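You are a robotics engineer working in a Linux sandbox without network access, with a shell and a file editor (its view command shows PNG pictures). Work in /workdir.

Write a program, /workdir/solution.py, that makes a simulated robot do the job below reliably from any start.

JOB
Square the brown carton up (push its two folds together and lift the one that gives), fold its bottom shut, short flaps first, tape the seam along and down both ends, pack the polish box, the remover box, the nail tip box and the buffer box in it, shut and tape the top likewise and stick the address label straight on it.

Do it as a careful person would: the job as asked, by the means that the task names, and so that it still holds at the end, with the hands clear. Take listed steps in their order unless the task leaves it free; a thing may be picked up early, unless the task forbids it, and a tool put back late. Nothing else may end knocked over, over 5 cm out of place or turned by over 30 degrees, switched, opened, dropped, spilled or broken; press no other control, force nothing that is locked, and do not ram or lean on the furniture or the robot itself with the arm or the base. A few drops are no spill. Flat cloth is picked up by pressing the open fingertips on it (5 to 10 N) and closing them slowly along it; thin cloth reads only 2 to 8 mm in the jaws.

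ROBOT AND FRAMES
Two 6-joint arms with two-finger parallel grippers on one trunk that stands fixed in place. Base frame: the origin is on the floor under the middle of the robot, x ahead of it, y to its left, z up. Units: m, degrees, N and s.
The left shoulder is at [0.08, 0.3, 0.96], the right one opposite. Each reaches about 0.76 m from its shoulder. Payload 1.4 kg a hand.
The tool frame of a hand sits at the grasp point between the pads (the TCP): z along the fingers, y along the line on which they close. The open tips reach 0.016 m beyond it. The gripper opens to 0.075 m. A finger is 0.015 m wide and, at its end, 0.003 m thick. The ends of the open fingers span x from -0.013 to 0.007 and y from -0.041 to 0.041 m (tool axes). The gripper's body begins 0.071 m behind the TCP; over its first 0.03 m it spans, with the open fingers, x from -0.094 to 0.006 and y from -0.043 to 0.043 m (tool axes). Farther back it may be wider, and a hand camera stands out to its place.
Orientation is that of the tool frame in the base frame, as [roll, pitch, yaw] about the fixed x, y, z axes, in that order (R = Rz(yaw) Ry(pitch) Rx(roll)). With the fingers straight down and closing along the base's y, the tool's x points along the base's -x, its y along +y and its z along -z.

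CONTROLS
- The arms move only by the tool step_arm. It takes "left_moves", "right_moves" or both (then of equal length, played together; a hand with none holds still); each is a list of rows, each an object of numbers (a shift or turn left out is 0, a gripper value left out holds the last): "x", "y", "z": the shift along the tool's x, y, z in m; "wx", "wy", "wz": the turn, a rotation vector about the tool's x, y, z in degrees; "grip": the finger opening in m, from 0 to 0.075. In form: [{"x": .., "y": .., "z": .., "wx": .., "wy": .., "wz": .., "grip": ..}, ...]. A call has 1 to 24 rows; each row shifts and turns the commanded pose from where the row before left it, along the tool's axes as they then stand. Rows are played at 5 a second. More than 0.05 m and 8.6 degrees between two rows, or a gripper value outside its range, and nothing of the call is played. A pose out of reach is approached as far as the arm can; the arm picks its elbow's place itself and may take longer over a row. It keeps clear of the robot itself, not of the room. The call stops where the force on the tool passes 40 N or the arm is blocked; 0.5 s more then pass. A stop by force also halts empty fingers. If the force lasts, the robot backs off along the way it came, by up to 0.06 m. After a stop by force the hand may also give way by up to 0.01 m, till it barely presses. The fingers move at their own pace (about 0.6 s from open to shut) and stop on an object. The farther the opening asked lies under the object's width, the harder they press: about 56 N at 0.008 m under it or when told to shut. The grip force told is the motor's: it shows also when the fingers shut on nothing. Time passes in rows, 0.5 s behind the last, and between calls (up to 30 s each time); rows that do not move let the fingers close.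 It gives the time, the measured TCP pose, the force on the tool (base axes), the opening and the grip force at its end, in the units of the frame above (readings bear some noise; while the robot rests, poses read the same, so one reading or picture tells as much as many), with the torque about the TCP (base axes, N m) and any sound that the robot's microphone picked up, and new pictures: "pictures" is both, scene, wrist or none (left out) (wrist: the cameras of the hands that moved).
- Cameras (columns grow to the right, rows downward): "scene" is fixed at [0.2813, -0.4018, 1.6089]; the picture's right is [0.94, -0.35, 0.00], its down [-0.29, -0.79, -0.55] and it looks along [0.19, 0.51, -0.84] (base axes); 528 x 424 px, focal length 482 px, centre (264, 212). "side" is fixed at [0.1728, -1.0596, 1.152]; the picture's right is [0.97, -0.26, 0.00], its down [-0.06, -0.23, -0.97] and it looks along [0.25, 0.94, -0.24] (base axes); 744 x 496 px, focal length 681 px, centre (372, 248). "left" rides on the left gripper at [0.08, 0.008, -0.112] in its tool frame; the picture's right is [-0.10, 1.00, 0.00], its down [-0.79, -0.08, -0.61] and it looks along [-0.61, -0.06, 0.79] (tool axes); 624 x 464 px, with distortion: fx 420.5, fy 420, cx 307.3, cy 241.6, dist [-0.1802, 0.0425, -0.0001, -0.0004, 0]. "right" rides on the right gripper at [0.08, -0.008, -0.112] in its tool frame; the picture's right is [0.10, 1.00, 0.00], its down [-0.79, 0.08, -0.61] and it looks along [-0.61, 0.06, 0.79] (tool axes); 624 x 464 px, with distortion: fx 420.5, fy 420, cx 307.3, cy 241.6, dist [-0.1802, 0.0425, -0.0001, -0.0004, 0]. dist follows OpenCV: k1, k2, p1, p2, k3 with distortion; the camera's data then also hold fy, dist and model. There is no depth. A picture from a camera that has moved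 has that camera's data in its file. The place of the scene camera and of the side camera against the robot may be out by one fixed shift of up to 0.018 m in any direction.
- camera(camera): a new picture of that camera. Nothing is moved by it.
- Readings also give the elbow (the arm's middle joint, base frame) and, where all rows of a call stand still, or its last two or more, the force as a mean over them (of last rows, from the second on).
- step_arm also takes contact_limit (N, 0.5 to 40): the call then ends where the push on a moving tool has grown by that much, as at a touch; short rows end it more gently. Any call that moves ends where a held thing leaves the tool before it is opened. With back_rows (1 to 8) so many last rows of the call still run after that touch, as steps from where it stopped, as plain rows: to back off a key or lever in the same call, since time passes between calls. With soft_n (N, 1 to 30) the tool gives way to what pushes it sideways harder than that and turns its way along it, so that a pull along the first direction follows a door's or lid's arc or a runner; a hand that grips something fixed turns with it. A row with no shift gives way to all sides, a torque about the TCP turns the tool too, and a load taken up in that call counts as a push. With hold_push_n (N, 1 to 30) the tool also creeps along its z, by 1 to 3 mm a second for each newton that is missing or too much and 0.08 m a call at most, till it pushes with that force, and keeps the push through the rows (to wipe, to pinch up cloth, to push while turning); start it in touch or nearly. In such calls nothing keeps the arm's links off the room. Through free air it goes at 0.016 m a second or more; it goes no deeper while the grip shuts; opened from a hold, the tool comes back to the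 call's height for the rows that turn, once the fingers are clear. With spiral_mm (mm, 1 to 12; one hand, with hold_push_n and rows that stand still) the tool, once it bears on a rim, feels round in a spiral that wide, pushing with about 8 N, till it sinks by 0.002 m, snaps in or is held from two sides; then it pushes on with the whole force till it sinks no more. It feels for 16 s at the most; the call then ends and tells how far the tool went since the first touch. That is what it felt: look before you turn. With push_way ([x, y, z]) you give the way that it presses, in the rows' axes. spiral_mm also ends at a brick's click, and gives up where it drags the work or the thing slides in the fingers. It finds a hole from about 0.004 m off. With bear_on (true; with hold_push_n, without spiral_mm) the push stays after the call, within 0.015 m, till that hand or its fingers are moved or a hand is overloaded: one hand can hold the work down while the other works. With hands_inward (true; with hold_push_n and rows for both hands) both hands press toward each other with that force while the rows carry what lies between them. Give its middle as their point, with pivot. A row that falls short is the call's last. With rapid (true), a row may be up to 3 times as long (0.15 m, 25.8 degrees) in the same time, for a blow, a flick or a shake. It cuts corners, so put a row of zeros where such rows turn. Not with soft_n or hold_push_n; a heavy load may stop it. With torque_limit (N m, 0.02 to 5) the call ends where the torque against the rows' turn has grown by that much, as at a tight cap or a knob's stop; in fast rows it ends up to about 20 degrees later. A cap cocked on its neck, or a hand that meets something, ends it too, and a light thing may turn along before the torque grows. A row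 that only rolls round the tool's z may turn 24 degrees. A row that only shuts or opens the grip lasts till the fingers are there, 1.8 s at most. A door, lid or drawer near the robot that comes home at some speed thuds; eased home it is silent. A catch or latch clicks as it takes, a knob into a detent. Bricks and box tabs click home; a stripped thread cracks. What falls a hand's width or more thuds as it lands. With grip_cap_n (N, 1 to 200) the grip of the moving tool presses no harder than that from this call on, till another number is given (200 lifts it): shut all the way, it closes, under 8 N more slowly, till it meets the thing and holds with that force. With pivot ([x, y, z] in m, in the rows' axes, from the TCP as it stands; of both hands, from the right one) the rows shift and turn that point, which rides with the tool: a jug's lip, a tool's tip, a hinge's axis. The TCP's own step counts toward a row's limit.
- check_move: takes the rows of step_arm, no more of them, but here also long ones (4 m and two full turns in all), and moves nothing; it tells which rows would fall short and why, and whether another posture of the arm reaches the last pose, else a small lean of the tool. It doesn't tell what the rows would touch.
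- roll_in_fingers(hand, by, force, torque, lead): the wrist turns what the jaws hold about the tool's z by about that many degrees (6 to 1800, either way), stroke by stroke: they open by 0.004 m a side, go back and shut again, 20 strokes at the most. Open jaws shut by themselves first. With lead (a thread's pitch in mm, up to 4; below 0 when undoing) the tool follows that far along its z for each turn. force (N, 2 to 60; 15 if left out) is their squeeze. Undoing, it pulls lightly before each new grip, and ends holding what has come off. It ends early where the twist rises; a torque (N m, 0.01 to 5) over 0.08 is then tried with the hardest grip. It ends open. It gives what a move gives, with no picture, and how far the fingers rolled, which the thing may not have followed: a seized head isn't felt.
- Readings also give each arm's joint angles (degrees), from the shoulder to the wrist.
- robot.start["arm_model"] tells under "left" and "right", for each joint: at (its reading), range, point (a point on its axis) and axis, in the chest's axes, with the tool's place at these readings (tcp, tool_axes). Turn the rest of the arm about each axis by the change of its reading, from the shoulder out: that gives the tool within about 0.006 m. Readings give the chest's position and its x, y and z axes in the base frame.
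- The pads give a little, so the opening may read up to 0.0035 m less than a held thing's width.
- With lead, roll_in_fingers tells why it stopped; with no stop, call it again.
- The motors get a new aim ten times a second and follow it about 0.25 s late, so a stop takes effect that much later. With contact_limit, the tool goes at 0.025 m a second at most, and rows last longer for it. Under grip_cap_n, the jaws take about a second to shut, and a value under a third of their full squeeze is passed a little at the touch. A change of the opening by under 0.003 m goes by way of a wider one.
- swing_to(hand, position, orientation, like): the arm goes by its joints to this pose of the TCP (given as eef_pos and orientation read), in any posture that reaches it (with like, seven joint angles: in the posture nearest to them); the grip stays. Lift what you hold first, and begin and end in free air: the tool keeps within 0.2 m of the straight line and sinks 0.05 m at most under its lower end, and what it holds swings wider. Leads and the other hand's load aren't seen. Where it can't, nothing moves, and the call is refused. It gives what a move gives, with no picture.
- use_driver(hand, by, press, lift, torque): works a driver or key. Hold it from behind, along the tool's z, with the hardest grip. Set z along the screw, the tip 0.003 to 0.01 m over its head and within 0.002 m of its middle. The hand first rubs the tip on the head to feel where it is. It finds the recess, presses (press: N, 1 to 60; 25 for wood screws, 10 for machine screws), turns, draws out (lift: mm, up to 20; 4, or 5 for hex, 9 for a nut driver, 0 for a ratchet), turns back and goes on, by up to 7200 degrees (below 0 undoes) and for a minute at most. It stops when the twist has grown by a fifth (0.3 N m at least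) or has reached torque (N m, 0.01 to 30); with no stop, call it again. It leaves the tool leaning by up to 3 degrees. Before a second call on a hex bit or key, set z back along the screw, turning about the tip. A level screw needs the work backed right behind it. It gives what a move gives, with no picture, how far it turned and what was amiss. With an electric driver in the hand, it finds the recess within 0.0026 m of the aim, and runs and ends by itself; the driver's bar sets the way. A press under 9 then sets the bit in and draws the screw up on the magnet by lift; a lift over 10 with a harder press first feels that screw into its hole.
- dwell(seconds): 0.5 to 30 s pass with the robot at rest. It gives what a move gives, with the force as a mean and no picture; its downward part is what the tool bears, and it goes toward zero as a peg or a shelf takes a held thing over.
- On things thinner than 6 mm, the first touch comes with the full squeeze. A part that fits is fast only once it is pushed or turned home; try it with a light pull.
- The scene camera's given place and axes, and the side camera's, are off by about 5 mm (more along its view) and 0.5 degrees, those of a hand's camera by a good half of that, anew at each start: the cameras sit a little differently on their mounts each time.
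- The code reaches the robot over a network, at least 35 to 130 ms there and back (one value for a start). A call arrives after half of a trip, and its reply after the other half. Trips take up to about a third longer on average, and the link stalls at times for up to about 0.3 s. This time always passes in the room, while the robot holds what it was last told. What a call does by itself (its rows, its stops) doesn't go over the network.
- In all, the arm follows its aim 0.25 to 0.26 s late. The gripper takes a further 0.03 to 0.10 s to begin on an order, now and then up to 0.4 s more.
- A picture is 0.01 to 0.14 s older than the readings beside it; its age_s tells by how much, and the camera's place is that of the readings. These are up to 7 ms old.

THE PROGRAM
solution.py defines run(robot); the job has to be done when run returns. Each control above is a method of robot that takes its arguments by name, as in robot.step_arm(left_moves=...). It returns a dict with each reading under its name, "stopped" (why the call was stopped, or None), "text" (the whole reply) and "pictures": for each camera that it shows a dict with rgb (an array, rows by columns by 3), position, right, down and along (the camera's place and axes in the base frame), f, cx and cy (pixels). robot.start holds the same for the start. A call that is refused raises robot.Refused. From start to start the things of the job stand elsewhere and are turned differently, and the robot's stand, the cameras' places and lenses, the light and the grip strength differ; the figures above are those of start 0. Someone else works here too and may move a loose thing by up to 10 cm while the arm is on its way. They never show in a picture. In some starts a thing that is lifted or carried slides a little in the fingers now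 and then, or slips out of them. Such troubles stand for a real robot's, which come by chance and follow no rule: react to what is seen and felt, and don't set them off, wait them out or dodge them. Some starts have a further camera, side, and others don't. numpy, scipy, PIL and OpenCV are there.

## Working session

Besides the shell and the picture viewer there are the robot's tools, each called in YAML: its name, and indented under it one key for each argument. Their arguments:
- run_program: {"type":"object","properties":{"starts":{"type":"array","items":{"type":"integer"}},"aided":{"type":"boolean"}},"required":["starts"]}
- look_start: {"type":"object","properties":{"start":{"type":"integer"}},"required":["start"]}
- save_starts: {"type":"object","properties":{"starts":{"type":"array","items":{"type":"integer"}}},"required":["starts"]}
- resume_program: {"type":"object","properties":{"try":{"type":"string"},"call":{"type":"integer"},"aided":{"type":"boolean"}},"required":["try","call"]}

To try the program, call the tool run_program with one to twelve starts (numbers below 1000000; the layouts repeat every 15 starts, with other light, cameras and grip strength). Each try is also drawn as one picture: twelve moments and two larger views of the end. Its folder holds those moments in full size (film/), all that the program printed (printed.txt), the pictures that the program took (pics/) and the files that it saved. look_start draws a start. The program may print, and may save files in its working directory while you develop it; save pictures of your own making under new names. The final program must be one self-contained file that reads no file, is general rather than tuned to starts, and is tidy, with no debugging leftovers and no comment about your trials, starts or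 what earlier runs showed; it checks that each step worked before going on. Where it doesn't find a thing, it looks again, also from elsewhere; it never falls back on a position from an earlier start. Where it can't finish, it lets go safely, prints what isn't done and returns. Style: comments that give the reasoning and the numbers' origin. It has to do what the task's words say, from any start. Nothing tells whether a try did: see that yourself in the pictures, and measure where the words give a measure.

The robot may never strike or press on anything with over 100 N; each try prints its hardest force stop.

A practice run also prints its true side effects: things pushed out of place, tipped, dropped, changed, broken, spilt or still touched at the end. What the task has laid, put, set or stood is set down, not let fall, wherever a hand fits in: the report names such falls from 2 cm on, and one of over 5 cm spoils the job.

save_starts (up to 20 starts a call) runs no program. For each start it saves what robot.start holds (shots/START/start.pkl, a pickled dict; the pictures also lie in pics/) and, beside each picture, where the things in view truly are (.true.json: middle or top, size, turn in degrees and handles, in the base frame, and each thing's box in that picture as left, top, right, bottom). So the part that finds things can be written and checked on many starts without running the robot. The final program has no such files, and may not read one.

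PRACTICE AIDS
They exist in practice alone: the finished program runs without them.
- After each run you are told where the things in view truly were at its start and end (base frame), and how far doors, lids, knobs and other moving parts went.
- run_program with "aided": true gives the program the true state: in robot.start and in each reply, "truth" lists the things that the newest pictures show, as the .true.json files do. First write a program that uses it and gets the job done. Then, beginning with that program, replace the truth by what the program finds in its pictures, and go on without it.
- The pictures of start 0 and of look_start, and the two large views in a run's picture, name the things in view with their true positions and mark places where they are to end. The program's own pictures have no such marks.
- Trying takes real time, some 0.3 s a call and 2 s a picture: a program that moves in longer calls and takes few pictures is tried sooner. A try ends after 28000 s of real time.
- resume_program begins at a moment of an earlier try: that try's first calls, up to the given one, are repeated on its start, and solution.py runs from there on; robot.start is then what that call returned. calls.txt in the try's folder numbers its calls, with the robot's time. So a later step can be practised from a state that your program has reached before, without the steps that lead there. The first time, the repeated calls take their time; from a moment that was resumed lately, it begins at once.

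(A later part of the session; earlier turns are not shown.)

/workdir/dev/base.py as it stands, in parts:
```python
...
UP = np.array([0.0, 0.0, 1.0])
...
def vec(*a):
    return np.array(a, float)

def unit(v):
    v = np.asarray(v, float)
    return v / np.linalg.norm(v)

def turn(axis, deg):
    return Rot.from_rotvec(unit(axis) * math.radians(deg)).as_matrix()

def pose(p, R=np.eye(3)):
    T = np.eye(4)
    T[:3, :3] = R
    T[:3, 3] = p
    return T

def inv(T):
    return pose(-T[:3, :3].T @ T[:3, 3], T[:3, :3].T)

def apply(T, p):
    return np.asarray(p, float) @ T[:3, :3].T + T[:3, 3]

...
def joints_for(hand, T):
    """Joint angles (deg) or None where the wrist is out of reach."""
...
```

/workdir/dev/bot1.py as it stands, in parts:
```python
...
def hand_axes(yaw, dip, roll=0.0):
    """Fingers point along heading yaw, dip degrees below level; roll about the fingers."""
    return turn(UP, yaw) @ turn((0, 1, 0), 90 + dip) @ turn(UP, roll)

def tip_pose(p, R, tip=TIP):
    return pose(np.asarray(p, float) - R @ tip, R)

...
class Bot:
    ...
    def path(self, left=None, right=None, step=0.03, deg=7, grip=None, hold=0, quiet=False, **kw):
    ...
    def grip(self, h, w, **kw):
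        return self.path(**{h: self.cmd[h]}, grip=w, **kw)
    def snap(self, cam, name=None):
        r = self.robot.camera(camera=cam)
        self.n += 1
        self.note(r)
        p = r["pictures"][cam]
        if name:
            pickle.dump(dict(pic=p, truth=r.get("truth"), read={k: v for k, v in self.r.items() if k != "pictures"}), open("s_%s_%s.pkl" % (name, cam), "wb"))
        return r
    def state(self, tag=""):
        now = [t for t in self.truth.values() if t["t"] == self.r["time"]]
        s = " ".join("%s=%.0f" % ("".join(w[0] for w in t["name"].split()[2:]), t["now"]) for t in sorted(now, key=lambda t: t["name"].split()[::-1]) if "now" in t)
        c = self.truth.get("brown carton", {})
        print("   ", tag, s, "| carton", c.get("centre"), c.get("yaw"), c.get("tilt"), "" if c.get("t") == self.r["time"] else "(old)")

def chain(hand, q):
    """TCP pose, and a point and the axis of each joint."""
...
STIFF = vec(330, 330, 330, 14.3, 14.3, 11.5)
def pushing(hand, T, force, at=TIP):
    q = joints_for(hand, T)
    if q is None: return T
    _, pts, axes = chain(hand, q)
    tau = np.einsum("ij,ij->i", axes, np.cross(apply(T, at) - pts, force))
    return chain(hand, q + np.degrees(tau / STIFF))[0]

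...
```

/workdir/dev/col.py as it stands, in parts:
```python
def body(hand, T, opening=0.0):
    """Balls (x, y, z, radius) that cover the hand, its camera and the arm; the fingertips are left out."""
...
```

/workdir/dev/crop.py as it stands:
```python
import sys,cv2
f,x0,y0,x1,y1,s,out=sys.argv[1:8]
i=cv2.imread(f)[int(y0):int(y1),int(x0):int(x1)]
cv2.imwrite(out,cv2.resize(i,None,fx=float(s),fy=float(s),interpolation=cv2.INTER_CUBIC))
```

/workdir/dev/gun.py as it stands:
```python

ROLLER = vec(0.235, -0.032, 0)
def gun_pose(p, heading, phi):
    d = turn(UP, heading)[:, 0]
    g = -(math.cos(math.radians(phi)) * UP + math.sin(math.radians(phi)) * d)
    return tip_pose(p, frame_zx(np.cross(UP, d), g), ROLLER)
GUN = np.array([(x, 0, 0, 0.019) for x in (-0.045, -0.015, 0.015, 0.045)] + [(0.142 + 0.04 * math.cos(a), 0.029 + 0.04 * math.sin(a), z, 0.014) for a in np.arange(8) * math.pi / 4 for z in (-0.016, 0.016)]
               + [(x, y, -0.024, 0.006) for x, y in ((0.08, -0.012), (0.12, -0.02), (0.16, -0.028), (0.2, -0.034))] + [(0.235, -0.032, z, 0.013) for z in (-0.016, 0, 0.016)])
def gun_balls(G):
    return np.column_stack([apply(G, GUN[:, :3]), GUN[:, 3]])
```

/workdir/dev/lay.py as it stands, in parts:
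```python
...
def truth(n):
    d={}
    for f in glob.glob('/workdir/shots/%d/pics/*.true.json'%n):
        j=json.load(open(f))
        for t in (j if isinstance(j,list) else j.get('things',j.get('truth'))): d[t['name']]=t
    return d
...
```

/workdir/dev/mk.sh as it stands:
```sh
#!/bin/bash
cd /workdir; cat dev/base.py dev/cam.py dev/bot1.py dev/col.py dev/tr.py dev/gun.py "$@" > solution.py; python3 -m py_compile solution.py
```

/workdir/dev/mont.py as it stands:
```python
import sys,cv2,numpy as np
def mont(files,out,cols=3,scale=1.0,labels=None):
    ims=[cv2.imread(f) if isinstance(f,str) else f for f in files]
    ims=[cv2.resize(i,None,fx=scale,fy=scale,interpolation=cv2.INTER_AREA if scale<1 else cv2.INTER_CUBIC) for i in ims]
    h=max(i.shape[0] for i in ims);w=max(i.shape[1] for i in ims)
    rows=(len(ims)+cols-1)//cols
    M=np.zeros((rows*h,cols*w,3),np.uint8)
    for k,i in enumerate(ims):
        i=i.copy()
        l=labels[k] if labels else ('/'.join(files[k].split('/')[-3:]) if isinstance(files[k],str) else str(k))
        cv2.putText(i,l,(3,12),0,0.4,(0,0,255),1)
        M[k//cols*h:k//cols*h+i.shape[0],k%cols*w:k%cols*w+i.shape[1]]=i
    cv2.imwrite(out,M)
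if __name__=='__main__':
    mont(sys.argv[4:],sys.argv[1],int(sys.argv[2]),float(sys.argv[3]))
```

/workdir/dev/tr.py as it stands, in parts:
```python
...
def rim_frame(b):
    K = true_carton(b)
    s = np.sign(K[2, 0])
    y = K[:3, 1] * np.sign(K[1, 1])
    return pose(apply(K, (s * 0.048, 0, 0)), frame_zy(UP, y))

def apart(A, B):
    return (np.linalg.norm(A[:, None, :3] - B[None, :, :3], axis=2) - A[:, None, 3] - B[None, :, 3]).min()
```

View /workdir/v/a.png

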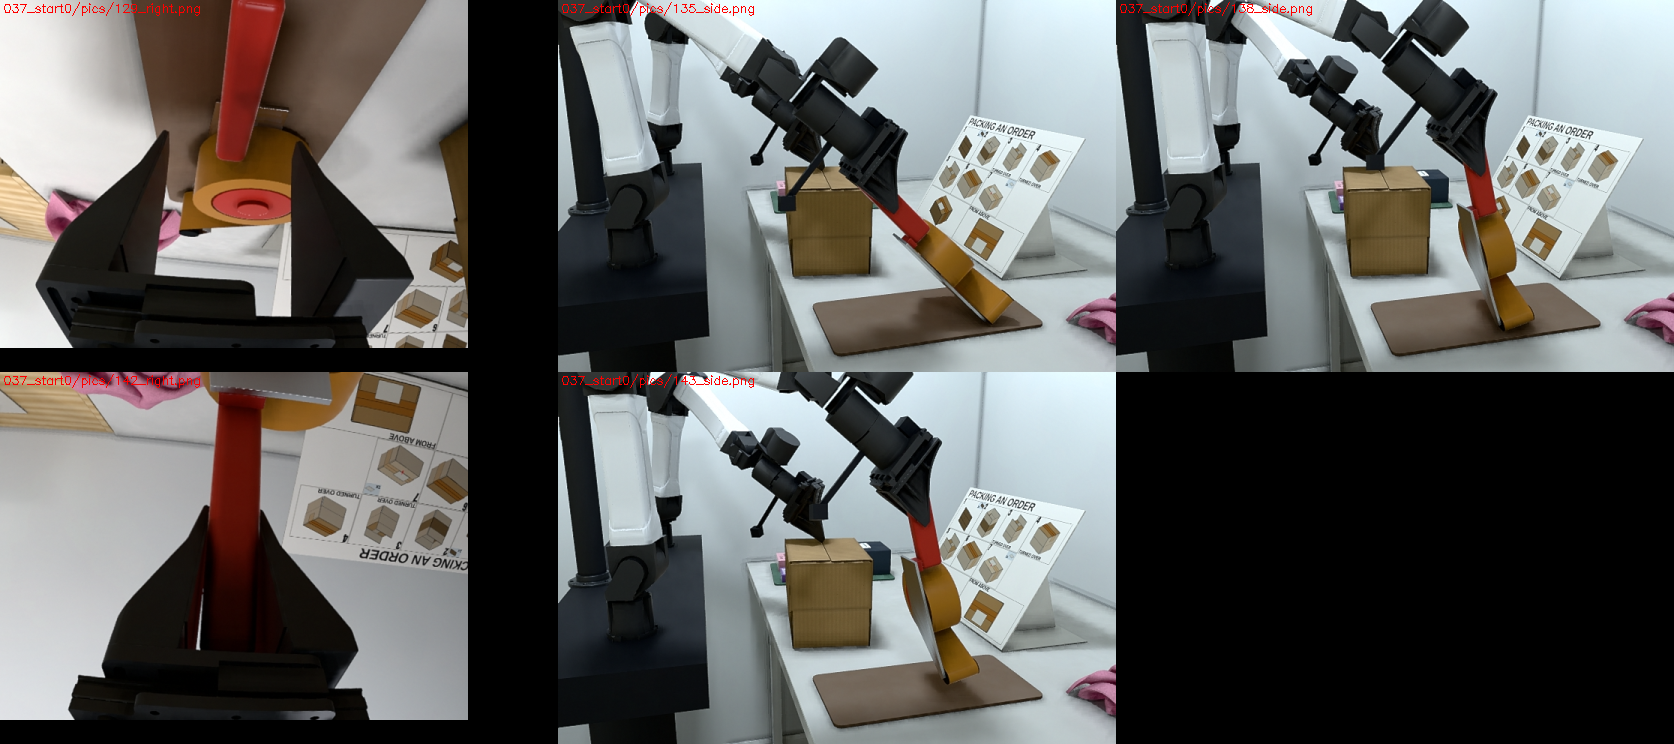

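```bash
cd /workdir; cat >> dev/gun.py <<'E'

def loaded(hand, T, *loads):
    q = joints_for(hand, T)
    if q is None: return T
    _, pts, axes = chain(hand, q)
    tau = sum(np.einsum("ij,ij->i", axes, np.cross(apply(T, at) - pts, f)) for f, at in loads)
    return chain(hand, q + np.degrees(tau / STIFF))[0]
H = pose((-0.005, 0, -0.003), hand_axes(0, -33.5))
def gun_cmd(C, y, z, phi, fy=0, fz=0, x=0):
    T = C @ gun_pose((x, y, z), -90, phi) @ H
    return loaded("right", T, (UP * 4.7, apply(inv(H), (0.11, 0.015, 0))), (C[:3, :3] @ vec(0, fy, -fz), apply(inv(H), ROLLER)))
def gun_show(b, C, t):
    g = b.truth["red tape gun"]
    G = inv(C) @ b.T("right") @ inv(H)
    b.state("%s roller %s phi %.0f F %s w %.4f foot %s %s %s" % (t, apply(G, ROLLER).round(3), math.degrees(math.atan2(G[1, 0], -G[2, 0])), b.r.get("right_mean force"), b.r["right_gripper_width"], g["foot_top_z"][0], [k for k in b.truth if "tape" in k and "gun" not in k], b.r.get("sound") or ""))
E
cat > dev/e13.py <<'E'

def run(robot):
    b = Bot(robot)
    C = rim_frame(b)
    def G(*a, **k): return gun_cmd(C, *a, **k)
    def go(t, *ws, **k): b.path(right=[G(*w) for w in ws], quiet=True, hold=3, **k); gun_show(b, C, t)
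    go("up", (-0.25, 0.04, 20), (-0.03, 0.04, 35))
    b.snap("side"); b.snap("left")
    go("press", (-0.03, 0.0135, 35), (-0.03, 0.0135, 35, 0, 8), step=0.006)
    go("pull", (-0.06, 0.0135, 35, -3, 8), step=0.006)
    go("pull", (-0.095, 0.0135, 35, -3, 8), step=0.006)
    b.snap("side"); b.snap("left"); b.snap("scene"); print(b.r["text"][-600:])
E
dev/mk.sh dev/e13.py; cat > dev/new.sh <<'E'
#!/bin/bash
# montage of the last N pictures of the newest try: new.sh N [cols] [scale]
d=$(ls -d /workdir/runs/* | tail -1)
python3 /workdir/dev/mont.py /workdir/v/a.png ${2:-3} ${3:-0.75} $(ls $d/pics/*.png | tail -$1)
E
chmod +x dev/new.sh
```

```text
(no output)
```

resume_program:
  try: "037_start0"
  call: 105
  aided: true

```text
start 0: the program ran to its end; ended at 202 s after 9 calls; force stops 0; side effects: order gun is still touched; order back bottom is still touched; order front bottom is still touched; picture: runs/038_start0/film.png
truly, at the start (base frame, m): brown carton middle [0.474, 0.01, 0.742], turned -90.0 degrees; polish box middle [0.404, 0.431, 0.763], turned -95.0 degrees; brown carton inside top [0.432, 0.01, 0.818], turned -90.0 degrees; remover box middle [0.486, 0.424, 0.765], turned -95.0 degrees; nail tip box middle [0.394, 0.309, 0.757], turned -95.0 degrees; buffer box middle [0.476, 0.302, 0.759], turned -95.0 degrees; address label middle [0.59, 0.341, 0.821], turned -95.0 degrees; brown carton front bottom flap middle [0.388, 0.01, 0.742], turned to 0.0 degrees (shut 90.0, open 0.0); brown carton left bottom flap middle [0.392, 0.04, 0.748], turned to 0.0 degrees (shut 90.0, open 0.0); brown carton back bottom flap middle [0.388, -0.14, 0.751], turned to 0.0 degrees (shut 90.0, open 0.0); brown carton right bottom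 flap middle [0.392, -0.17, 0.744], turned to -0.0 degrees (shut 90.0, open 0.0); brown carton left wall middle [0.474, 0.04, 0.748], turned to 2.0 degrees (shut 90.0, open 0.0); brown carton back wall middle [0.475, -0.14, 0.751], turned to 178.0 degrees (shut 90.0, open 0.0); brown carton right wall middle [0.475, -0.17, 0.744], turned to 2.0 degrees (shut 90.0, open 0.0); green work board middle [0.524, 0.366, 0.743], turned -95.0 degrees; brown carton left top flap middle [0.557, 0.04, 0.748], turned to 0.0 degrees (shut 90.0, open 0.0)
truly, at the end (base frame, m): brown carton middle [0.331, -0.051, 0.864], turned -97.0 degrees; polish box middle [0.404, 0.431, 0.763], turned -95.0 degrees; brown carton inside top [0.407, -0.061, 0.906], turned -97.0 degrees; remover box middle [0.486, 0.424, 0.765], turned -95.0 degrees; nail tip box middle [0.394, 0.309, 0.757], turned -95.0 degrees; buffer box middle [0.476, 0.302, 0.759], turned -95.0 degrees; address label middle [0.59, 0.341, 0.821], turned -95.0 degrees; brown carton left bottom flap middle [0.414, 0.004, 0.906], turned to 92.5 degrees (shut 90.0, open 0.0); brown carton front bottom flap middle [0.369, -0.056, 0.912], turned to 90.4 degrees (shut 90.0, open 0.0); brown carton back bottom flap middle [0.444, -0.072, 0.912], turned to 90.4 degrees (shut 90.0, open 0.0); brown carton left wall middle [0.42, 0.042, 0.864], turned to 87.5 degrees (shut 90.0, open 0.0); brown carton back wall middle [0.482, -0.077, 0.864], turned to 92.5 degrees (shut 90.0, open 0.0); red tape gun middle [0.383, -0.236, 1.042], turned 80.0 degrees; brown carton right bottom flap middle [0.399, -0.132, 0.907], turned to 91.6 degrees (shut 90.0, open 0.0); brown carton front top flap middle [0.333, -0.051, 0.778], turned to 3.2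 degrees (shut 90.0, open 0.0); brown carton right wall middle [0.393, -0.17, 0.864], turned to 87.5 degrees (shut 90.0, open 0.0)
truly, parts that move: brown carton front bottom flap turns from 90 (shut) to 0 (open) degrees: 0 at the start, 0 to 90.4 on the way, 90.4 at the end; brown carton left bottom flap turns from 90 (shut) to 0 (open) degrees: 0 at the start, 0 to 92.5 on the way, 92.5 at the end; brown carton back bottom flap turns from 90 (shut) to 0 (open) degrees: 0 at the start, 0 to 90.4 on the way, 90.4 at the end; brown carton right bottom flap turns from 90 (shut) to 0 (open) degrees: -0 at the start, -0 to 91.6 on the way, 91.6 at the end; brown carton left wall turns from 90 (shut) to 0 (open) degrees: 2 at the start, 2 to 87.5 on the way, 87.5 at the end; brown carton back wall turns from 90 (shut) to 0 (open) degrees: 178 at the start, 92.5 to 178 on the way, 92.5 at the end; brown carton right wall turns from 90 (shut) to 0 (open) degrees: 2 at the start, 2 to 87.5 on the way, 87.5 at the end; brown carton left top flap turns from 90 (shut) to 0 (open) degrees: 0 at the start, 0 to 0 on the way, 0 at the end
  !! reach right [54. 45. 36. 27. 18.  7. -4.  1.  5. 10. 15. 20. 26. 26. 26. 26.] [-24.7305   6.7955  49.841   92.0343  62.5333  -2.5332]
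    up roller [ 0.014 -0.026  0.047] phi 36 F [0.82, -0.24, -2.87] w 0.0220 foot 0.935 []  bbf=90 fbf=90 lbf=92 rbf=92 ftf=3 bw=92 lw=88 rw=88 | carton [0.331, -0.051, 0.864] -97.0 90 
    press roller [ 0.014 -0.033  0.017] phi 35 F [-0.62, 0.51, 0.33] w 0.0220 foot 0.908 []  bbf=90 fbf=90 lbf=92 rbf=92 ftf=3 bw=92 lw=88 rw=88 | carton [0.331, -0.051, 0.864] -97.0 90 
    pull roller [ 0.023 -0.067  0.016] phi 34 F [-0.03, 1.36, 5.09] w 0.0220 foot 0.907 []  bbf=90 fbf=90 lbf=92 rbf=92 ftf=3 bw=92 lw=88 rw=88 | carton [0.331, -0.051, 0.864] -97.0 90 
    pull roller [ 0.013 -0.152 -0.014] phi 27 F [-0.54, 0.22, -2.55] w 0.0220 foot 0.877 []  bbf=90 fbf=90 lbf=92 rbf=92 ftf=3 bw=92 lw=88 rw=88 | carton [0.331, -0.051, 0.864] -97.0 90 
.0, 11.8, 0.0, 119.9, -4.2, 101.6, 7.5]
left_elbow: [0.1109, 0.2479, 1.217]
right_eef_pos: [0.3714, -0.2917, 1.1263]
right_orientation: [148.1, 32.1, 153.8]
right_ft_force: [1.4, 0.5, -3.0]
right_mean force: [-0.54, 0.22, -2.55]
right_wrist_torque: [-0.29, 0.03, -0.03]
right_gripper_width: 0.022
right_grasp_force: 55.1
right_joint angles: [-12.7, -10.6, 0.0, 88.9, 63.6, 65.9, 12.5]
right_elbow: [0.0316, -0.294, 1.2196]
right joints allow a turn about the tool's z of: [110.0, -140.0]
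chest position: [-0.0002, 0.0002, 0.9599]
chest axes: [[1.0, 0.0, 0.0001], [0.0, 1.0, 0.0], [-0.0001, 0.0, 1.0]]
```

```bash
cd /workdir; dev/new.sh 5
```

```text
(no output)
```

View /workdir/v/a.png

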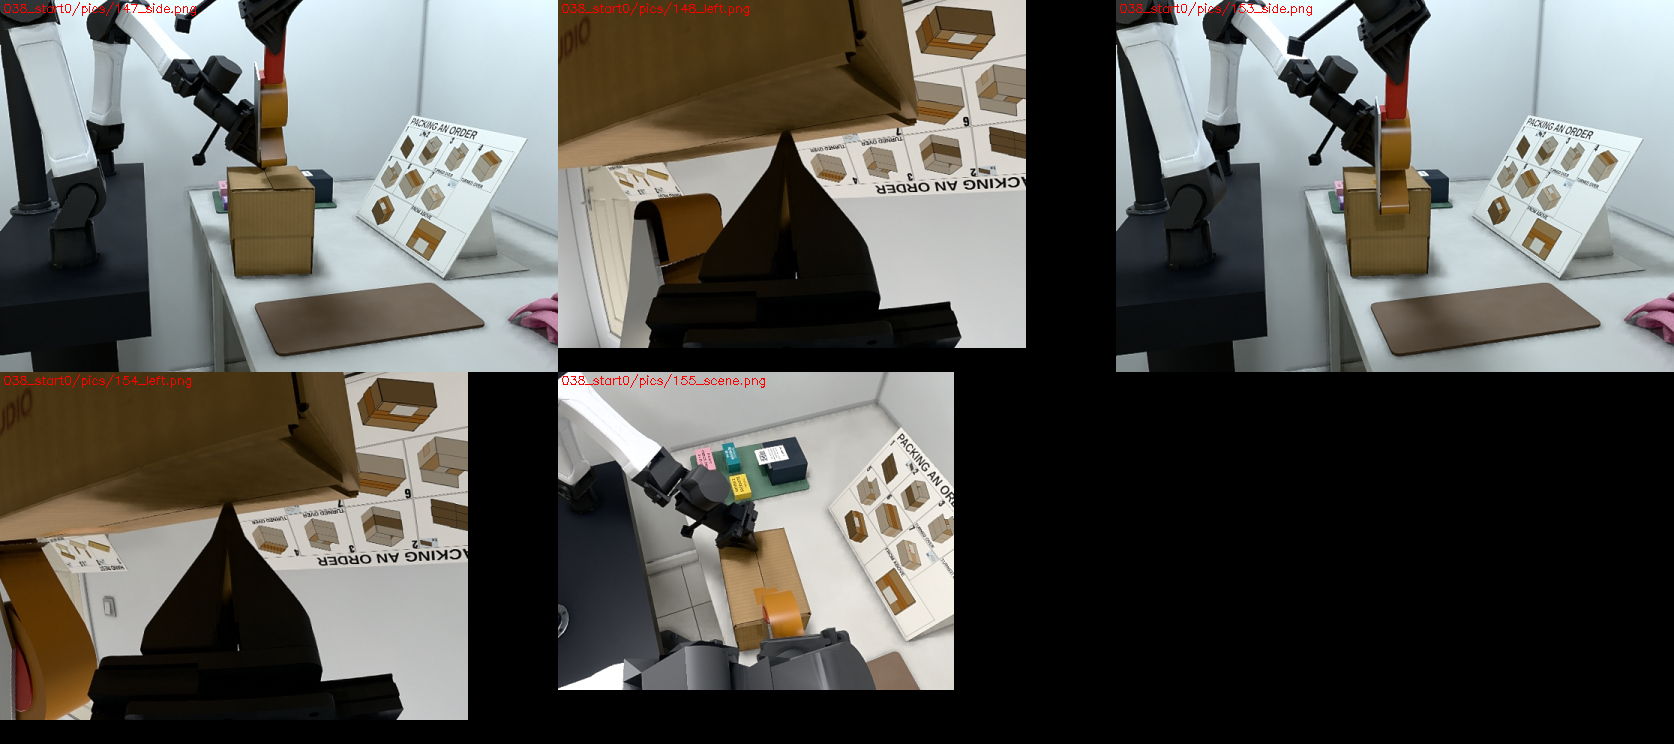

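```bash
cd /workdir; d=runs/038_start0/pics; python3 dev/crop.py $d/155_scene.png 200 200 380 390 4 v/c1.png; python3 dev/crop.py $d/154_left.png 0 190 180 380 4 v/c2.png; python3 dev/crop.py $d/148_left.png 70 230 250 420 4 v/c3.png; python3 dev/crop.py $d/153_side.png 270 130 450 320 4 v/c4.png; python3 dev/mont.py v/a.png 2 0.9 v/c1.png v/c2.png v/c3.png v/c4.png
```

```text
(no output)
```

View /workdir/v/a.png

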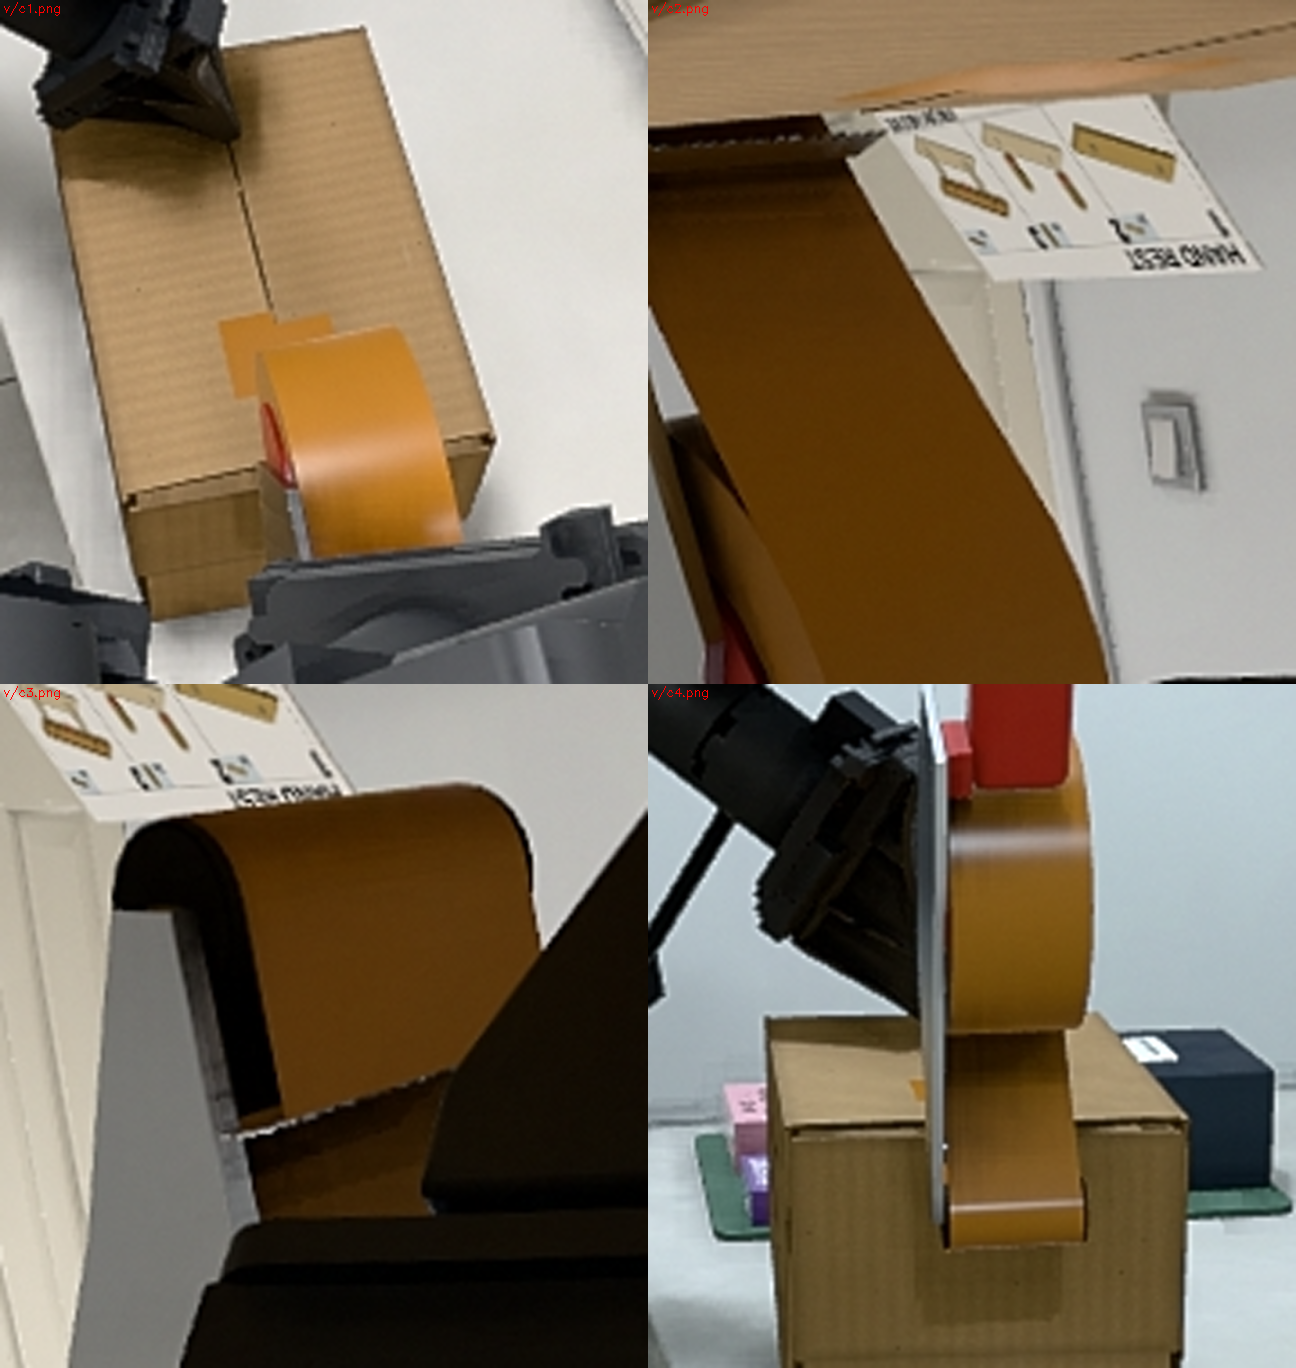

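```bash
cd /workdir; cat >> dev/gun.py <<'E'

class Roll:
    def __init__(self, b, C): self.b, self.C, self.bias = b, C, np.zeros(3)
    def to(self, y, z, phi, fy=0, fz=0, x=0, step=0.005, show=True, hold=2):
        b, C = self.b, self.C
        b.path(right=gun_cmd(C, y + self.bias[1], z + self.bias[2], phi, fy, fz, x + self.bias[0]), quiet=True, step=step, hold=hold, deg=4)
        e = vec(x, y, z) - apply(inv(C) @ b.T("right") @ inv(H), ROLLER)
        if fy or fz:
            n = unit((0, fy, -fz)); e -= n * (e @ n)
        self.bias += 0.6 * e
        if show: gun_show(b, C, "%.3f %.3f" % (y, z))
E
sed -i 's/    b.state("%s roller/    print("%s roller/' dev/gun.py
cat > dev/e13.py <<'E'

def run(robot):
    b = Bot(robot)
    C = pose((0.4066, -0.064, 0.912), turn(UP, -7.3))
    g = Roll(b, C)
    b.cmd["right"] = gun_cmd(C, -0.095, 0.0135, 35, -3, 8)
    g.to(-0.15, 0.05, 35, step=0.02); g.to(-0.06, 0.04, 35, step=0.02); g.to(-0.06, 0.02, 35)
    b.snap("scene")
    for y in (-0.06, -0.07, -0.08, -0.09, -0.1): g.to(y, 0.0135, 35 + (-0.06 - y) * 250, 0, 8)
    b.snap("left")
    for a in (20, 45, 70, 90):
        t = math.radians(a); g.to(-0.108 - 0.012 * math.sin(t), 0.012 * math.cos(t), 52, 3 * math.sin(t), 6 * math.cos(t))
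    for z in (-0.015, -0.03, -0.045, -0.06): g.to(-0.12, z, 55, 4, 0)
    b.snap("side")
    g.to(-0.15, -0.06, 55); g.to(-0.25, 0.03, 35, step=0.02)
    b.snap("side"); b.snap("scene"); b.snap("left"); b.state()
E
dev/mk.sh dev/e13.py
```

```text
(no output)
```

resume_program:
  try: "038_start0"
  call: 114
  aided: true

```text
start 0: the program ran to its end; ended at 237 s after 24 calls; force stops 0; side effects: order gun is still touched; order back bottom is still touched; order front bottom is still touched; picture: runs/039_start0/film.png
truly, at the start (base frame, m): brown carton middle [0.474, 0.01, 0.742], turned -90.0 degrees; polish box middle [0.404, 0.431, 0.763], turned -95.0 degrees; brown carton inside top [0.432, 0.01, 0.818], turned -90.0 degrees; remover box middle [0.486, 0.424, 0.765], turned -95.0 degrees; nail tip box middle [0.394, 0.309, 0.757], turned -95.0 degrees; buffer box middle [0.476, 0.302, 0.759], turned -95.0 degrees; address label middle [0.59, 0.341, 0.821], turned -95.0 degrees; brown carton front bottom flap middle [0.388, 0.01, 0.742], turned to 0.0 degrees (shut 90.0, open 0.0); brown carton left bottom flap middle [0.392, 0.04, 0.748], turned to 0.0 degrees (shut 90.0, open 0.0); brown carton back bottom flap middle [0.388, -0.14, 0.751], turned to 0.0 degrees (shut 90.0, open 0.0); brown carton right bottom flap middle [0.392, -0.17, 0.744], turned to -0.0 degrees (shut 90.0, open 0.0); brown carton left wall middle [0.474, 0.04, 0.748], turned to 2.0 degrees (shut 90.0, open 0.0); brown carton back wall middle [0.475, -0.14, 0.751], turned to 178.0 degrees (shut 90.0, open 0.0); brown carton right wall middle [0.475, -0.17, 0.744], turned to 2.0 degrees (shut 90.0, open 0.0); green work board middle [0.524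, 0.366, 0.743], turned -95.0 degrees; brown carton left top flap middle [0.557, 0.04, 0.748], turned to 0.0 degrees (shut 90.0, open 0.0)
truly, at the end (base frame, m): brown carton middle [0.331, -0.051, 0.864], turned -97.0 degrees; polish box middle [0.404, 0.431, 0.763], turned -95.0 degrees; brown carton inside top [0.407, -0.061, 0.906], turned -97.0 degrees; remover box middle [0.486, 0.424, 0.765], turned -95.0 degrees; nail tip box middle [0.394, 0.309, 0.757], turned -95.0 degrees; buffer box middle [0.476, 0.302, 0.759], turned -95.0 degrees; address label middle [0.59, 0.341, 0.821], turned -95.0 degrees; brown carton left bottom flap middle [0.414, 0.005, 0.906], turned to 92.5 degrees (shut 90.0, open 0.0); brown carton front bottom flap middle [0.369, -0.056, 0.912], turned to 90.4 degrees (shut 90.0, open 0.0); brown carton back bottom flap middle [0.445, -0.072, 0.912], turned to 90.3 degrees (shut 90.0, open 0.0); brown carton left wall middle [0.42, 0.042, 0.864], turned to 87.5 degrees (shut 90.0, open 0.0); brown carton back wall middle [0.483, -0.077, 0.864], turned to 92.5 degrees (shut 90.0, open 0.0); red tape gun middle [0.345, -0.34, 1.063], turned 82.0 degrees; brown carton right bottom flap middle [0.4, -0.132, 0.907], turned to 91.6 degrees (shut 90.0, open 0.0); brown carton front top flap middle [0.333, -0.051, 0.778], turned to 2.8 degrees (shut 90.0, open 0.0); brown carton right wall middle [0.394, -0.17, 0.864], turned to 87.5 degrees (shut 90.0, open 0.0)
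truly, parts that move: brown carton front bottom flap turns from 90 (shut) to 0 (open) degrees: 0 at the start, 0 to 90.4 on the way, 90.4 at the end; brown carton left bottom flap turns from 90 (shut) to 0 (open) degrees: 0 at the start, 0 to 92.5 on the way, 92.5 at the end; brown carton back bottom flap turns from 90 (shut) to 0 (open) degrees: 0 at the start, 0 to 90.4 on the way, 90.3 at the end; brown carton right bottom flap turns from 90 (shut) to 0 (open) degrees: -0 at the start, -0 to 91.6 on the way, 91.6 at the end; brown carton left wall turns from 90 (shut) to 0 (open) degrees: 2 at the start, 2 to 87.5 on the way, 87.5 at the end; brown carton back wall turns from 90 (shut) to 0 (open) degrees: 178 at the start, 92.5 to 178 on the way, 92.5 at the end; brown carton right wall turns from 90 (shut) to 0 (open) degrees: 2 at the start, 2 to 87.5 on the way, 87.5 at the end; brown carton left top flap turns from 90 (shut) to 0 (open) degrees: 0 at the start, 0 to 0 on the way, 0 at the end
-0.150 0.050 roller [ 0.008 -0.147  0.054] phi 36 F [-0.55, 0.3, -5.27] w 0.0220 foot 0.941 [] 
-0.060 0.040 roller [ 0.005 -0.058  0.044] phi 36 F [0.43, -0.09, -2.97] w 0.0220 foot 0.931 [] 
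-0.060 0.020 roller [ 0.005 -0.061  0.02 ] phi 36 F [1.28, -0.37, -1.78] w 0.0220 foot 0.908 [] 
-0.060 0.013 roller [ 0.01  -0.058  0.016] phi 36 F [-0.19, -1.12, 7.05] w 0.0220 foot 0.907 [] 
-0.070 0.013 roller [ 0.007 -0.067  0.018] phi 39 F [0.75, 0.58, 3.56] w 0.0220 foot 0.907 [] 
-0.080 0.013 roller [ 0.002 -0.077  0.019] phi 42 F [0.34, 0.44, 3.78] w 0.0220 foot 0.907 [] 
-0.090 0.013 roller [-0.002 -0.087  0.02 ] phi 45 F [1.21, 0.88, 4.68] w 0.0220 foot 0.907 [] 
-0.100 0.013 roller [-0.006 -0.099  0.02 ] phi 47 F [-0.16, 0.39, 4.54] w 0.0220 foot 0.907 [] 
-0.112 0.011 roller [-0.001 -0.142 -0.015] phi 48 F [-0.1, 0.3, -3.74] w 0.0220 foot 0.865 [] 
-0.116 0.008 roller [-0.004 -0.117 -0.005] phi 50 F [0.76, -1.25, -2.98] w 0.0220 foot 0.875 [] 
-0.119 0.004 roller [-0.002 -0.11  -0.001] phi 51 F [0.06, -2.0, -3.5] w 0.0220 foot 0.878 [] 
-0.120 0.000 roller [ 0.002 -0.109 -0.001] phi 52 F [-1.05, -2.47, -4.45] w 0.0220 foot 0.877 [] 
-0.120 -0.015 roller [ 0.002 -0.108 -0.014] phi 55 F [-0.35, -3.62, -3.24] w 0.0220 foot 0.86 [] 
-0.120 -0.030 roller [ 0.003 -0.108 -0.029] phi 55 F [-1.07, -4.3, -3.05] w 0.0220 foot 0.846 [] 
-0.120 -0.045 roller [ 0.005 -0.108 -0.045] phi 55 F [-0.61, -4.5, -3.59] w 0.0220 foot 0.83 [] 
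-0.120 -0.060 roller [ 0.002 -0.108 -0.058] phi 55 F [-0.07, -3.73, -3.23] w 0.0220 foot 0.816 [] 
-0.150 -0.060 roller [-0.002 -0.135 -0.059] phi 56 F [0.35, -0.79, -4.1] w 0.0220 foot 0.816 [] 
  !! reach right [21. 17. 13.  9.  5.  0. -4. -9. -9. -9.] [-43.4147   9.5214  60.3122  97.0468  41.4607 -18.0401]
-0.250 0.030 roller [-0.007 -0.229  0.019] phi 38 F None w 0.0220 foot 0.901 [] 
     bbf=90 fbf=90 lbf=92 rbf=92 btf=2 ftf=3 bw=92 lw=88 rw=88 | carton [0.331, -0.051, 0.864] -97.0 90
```

```bash
cd /workdir; dev/new.sh 6
```

```text
(no output)
```

View /workdir/v/a.png

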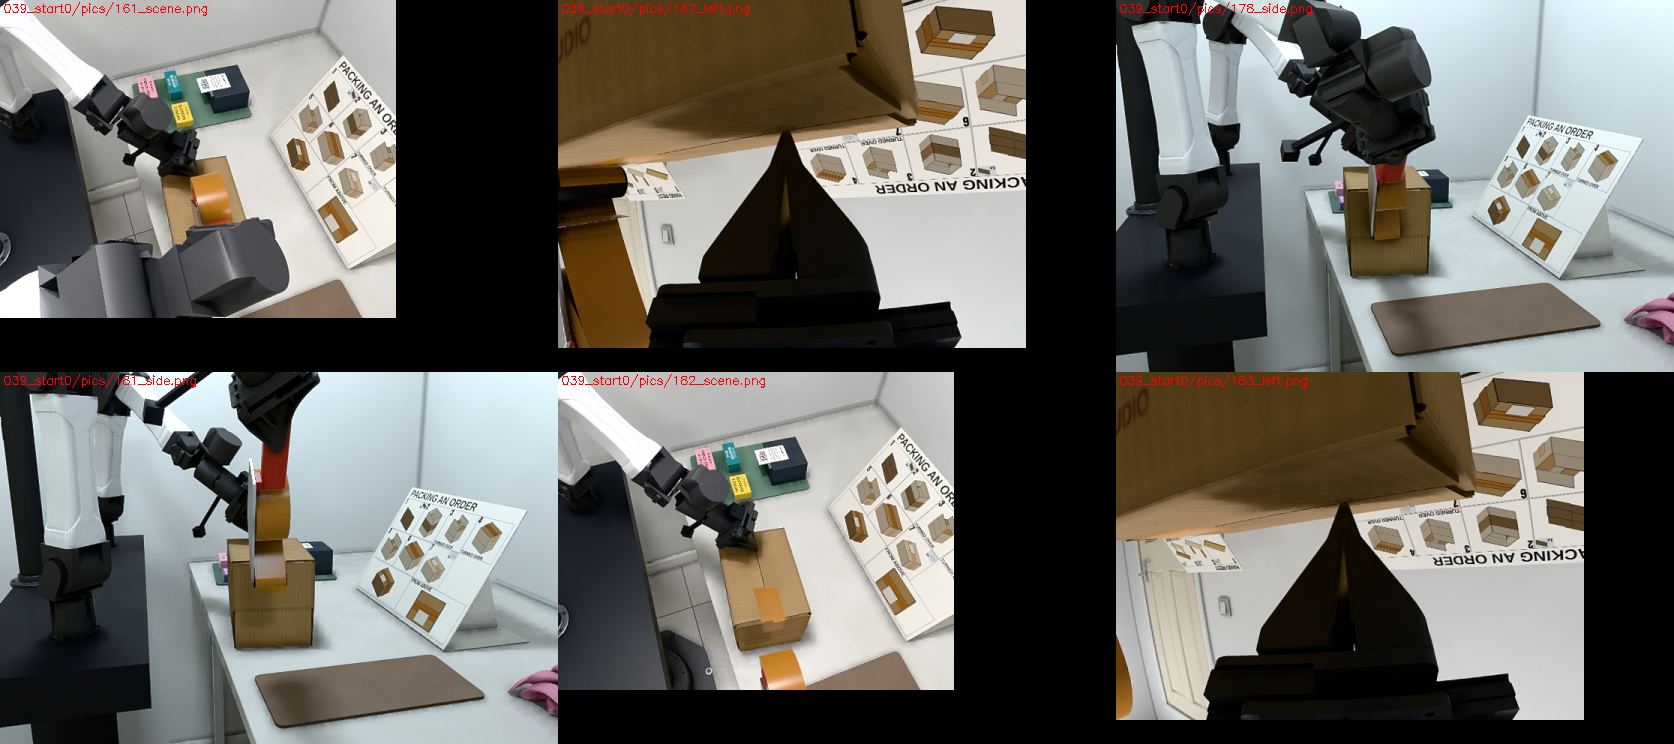

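```bash
cd /workdir; d=runs/039_start0/pics; python3 dev/crop.py $d/182_scene.png 200 200 380 390 4 v/c1.png; python3 dev/crop.py $d/181_side.png 270 200 450 390 4 v/c4.png; python3 dev/mont.py v/a.png 2 0.8 v/c1.png v/c4.png
```

```text
(no output)
```

View /workdir/v/a.png

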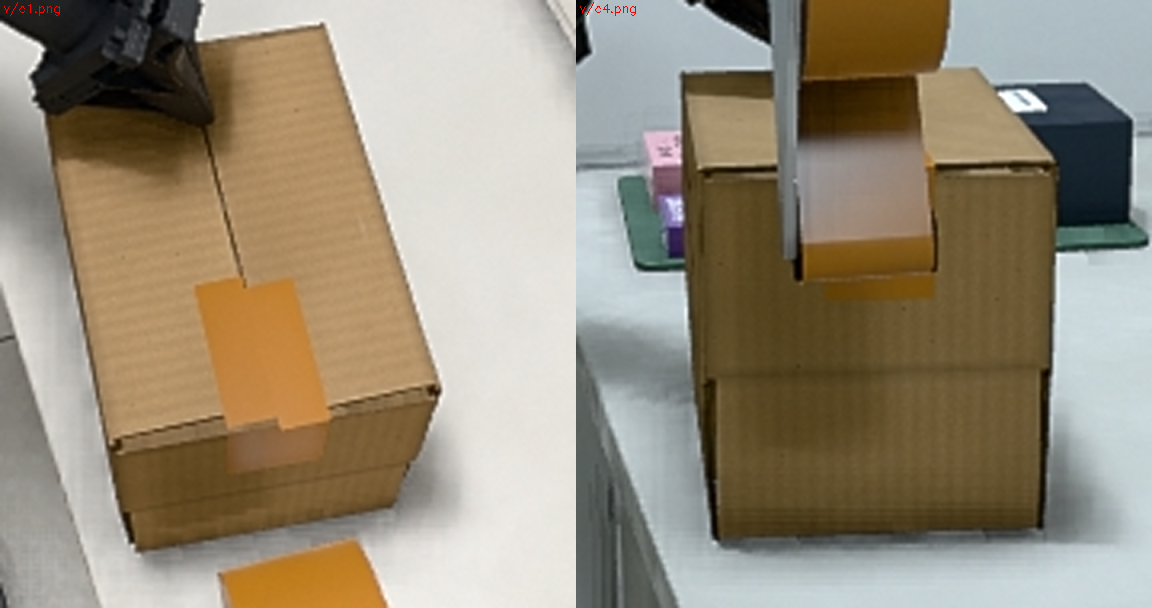

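```bash
cd /workdir
python3 - <<'E'
s=open('dev/gun.py').read()
s=s.replace("""    print("%s roller""","""    h = vec(*g["handles"][0]); t += " truex %.3f" % apply(inv(C), h + (vec(*g["centre"]) - h) * 2.5)[0]
    print("%s roller""")
open('dev/gun.py','w').write(s)
E
cat > dev/e13.py <<'E'

def run(robot):
    b = Bot(robot)
    C = pose((0.4066, -0.064, 0.912), turn(UP, -7.3))
    C0 = pose((0.40, -0.06, 0.912), turn(UP, -6))
    g = Roll(b, C)
    b.cmd["left"] = pushing("left", C0 @ tip_pose((0.015, 0.05, 0.008), hand_axes(-25, 35)), vec(0, 0, -16))
    def L(x, z, f=0): return pushing("left", C @ tip_pose((x, 0.05, z), hand_axes(-40, 25)), vec(0, 0, -f))
    b.path(left=[L(0, 0.008), L(0, 0.04), L(-0.05, 0.03)], hold=3, quiet=True); b.state("lifted")
    b.path(left=[L(-0.05, 0.008), L(-0.05, 0.008, 16)], step=0.01, hold=3, quiet=True); b.state("pressed")
    g.to(-0.15, 0.06, 25, step=0.02); g.to(0, 0.05, 20, step=0.02); g.to(0.16, 0.04, 5, step=0.02); g.to(0.15, -0.06, 5, step=0.015)
    print("apart", apart(body("left", b.T("left")), np.vstack([body("right", b.T("right")), gun_balls(b.T("right") @ inv(H))])))
    b.snap("side"); b.snap("scene")
    for z, f in ((-0.055, 2), (-0.035, 2), (-0.02, 4), (-0.005, 4)): g.to(0.12, z, 5, -f, 0)
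    b.state("wall")
    g.to(0.14, 0, 5); g.to(0.13, 0.04, 20, step=0.015)
    for y, x in ((0.095, 0.025), (0.07, 0.018), (0.045, 0.012), (0.01, -0.015), (-0.015, -0.022)):
        for i in range(2): g.to(y, 0.028, 25, x=x, step=0.01, show=False)
        g.to(y, 0.0135, 25, 0, 8, x=x, show=False); g.to(y - 0.01, 0.0135, 25, 0, 8, x=x)
        g.to(y - 0.01, 0.028, 25, x=x, step=0.01, show=False)
    g.to(-0.18, 0.04, 45, step=0.02)
    b.path(left=[L(-0.05, 0.05), C @ tip_pose((-0.04, 0.13, 0.03), hand_axes(-70, 70))], quiet=True)
    b.snap("scene"); b.snap("left"); b.state()
E
dev/mk.sh dev/e13.py
```

```text
(no output)
```

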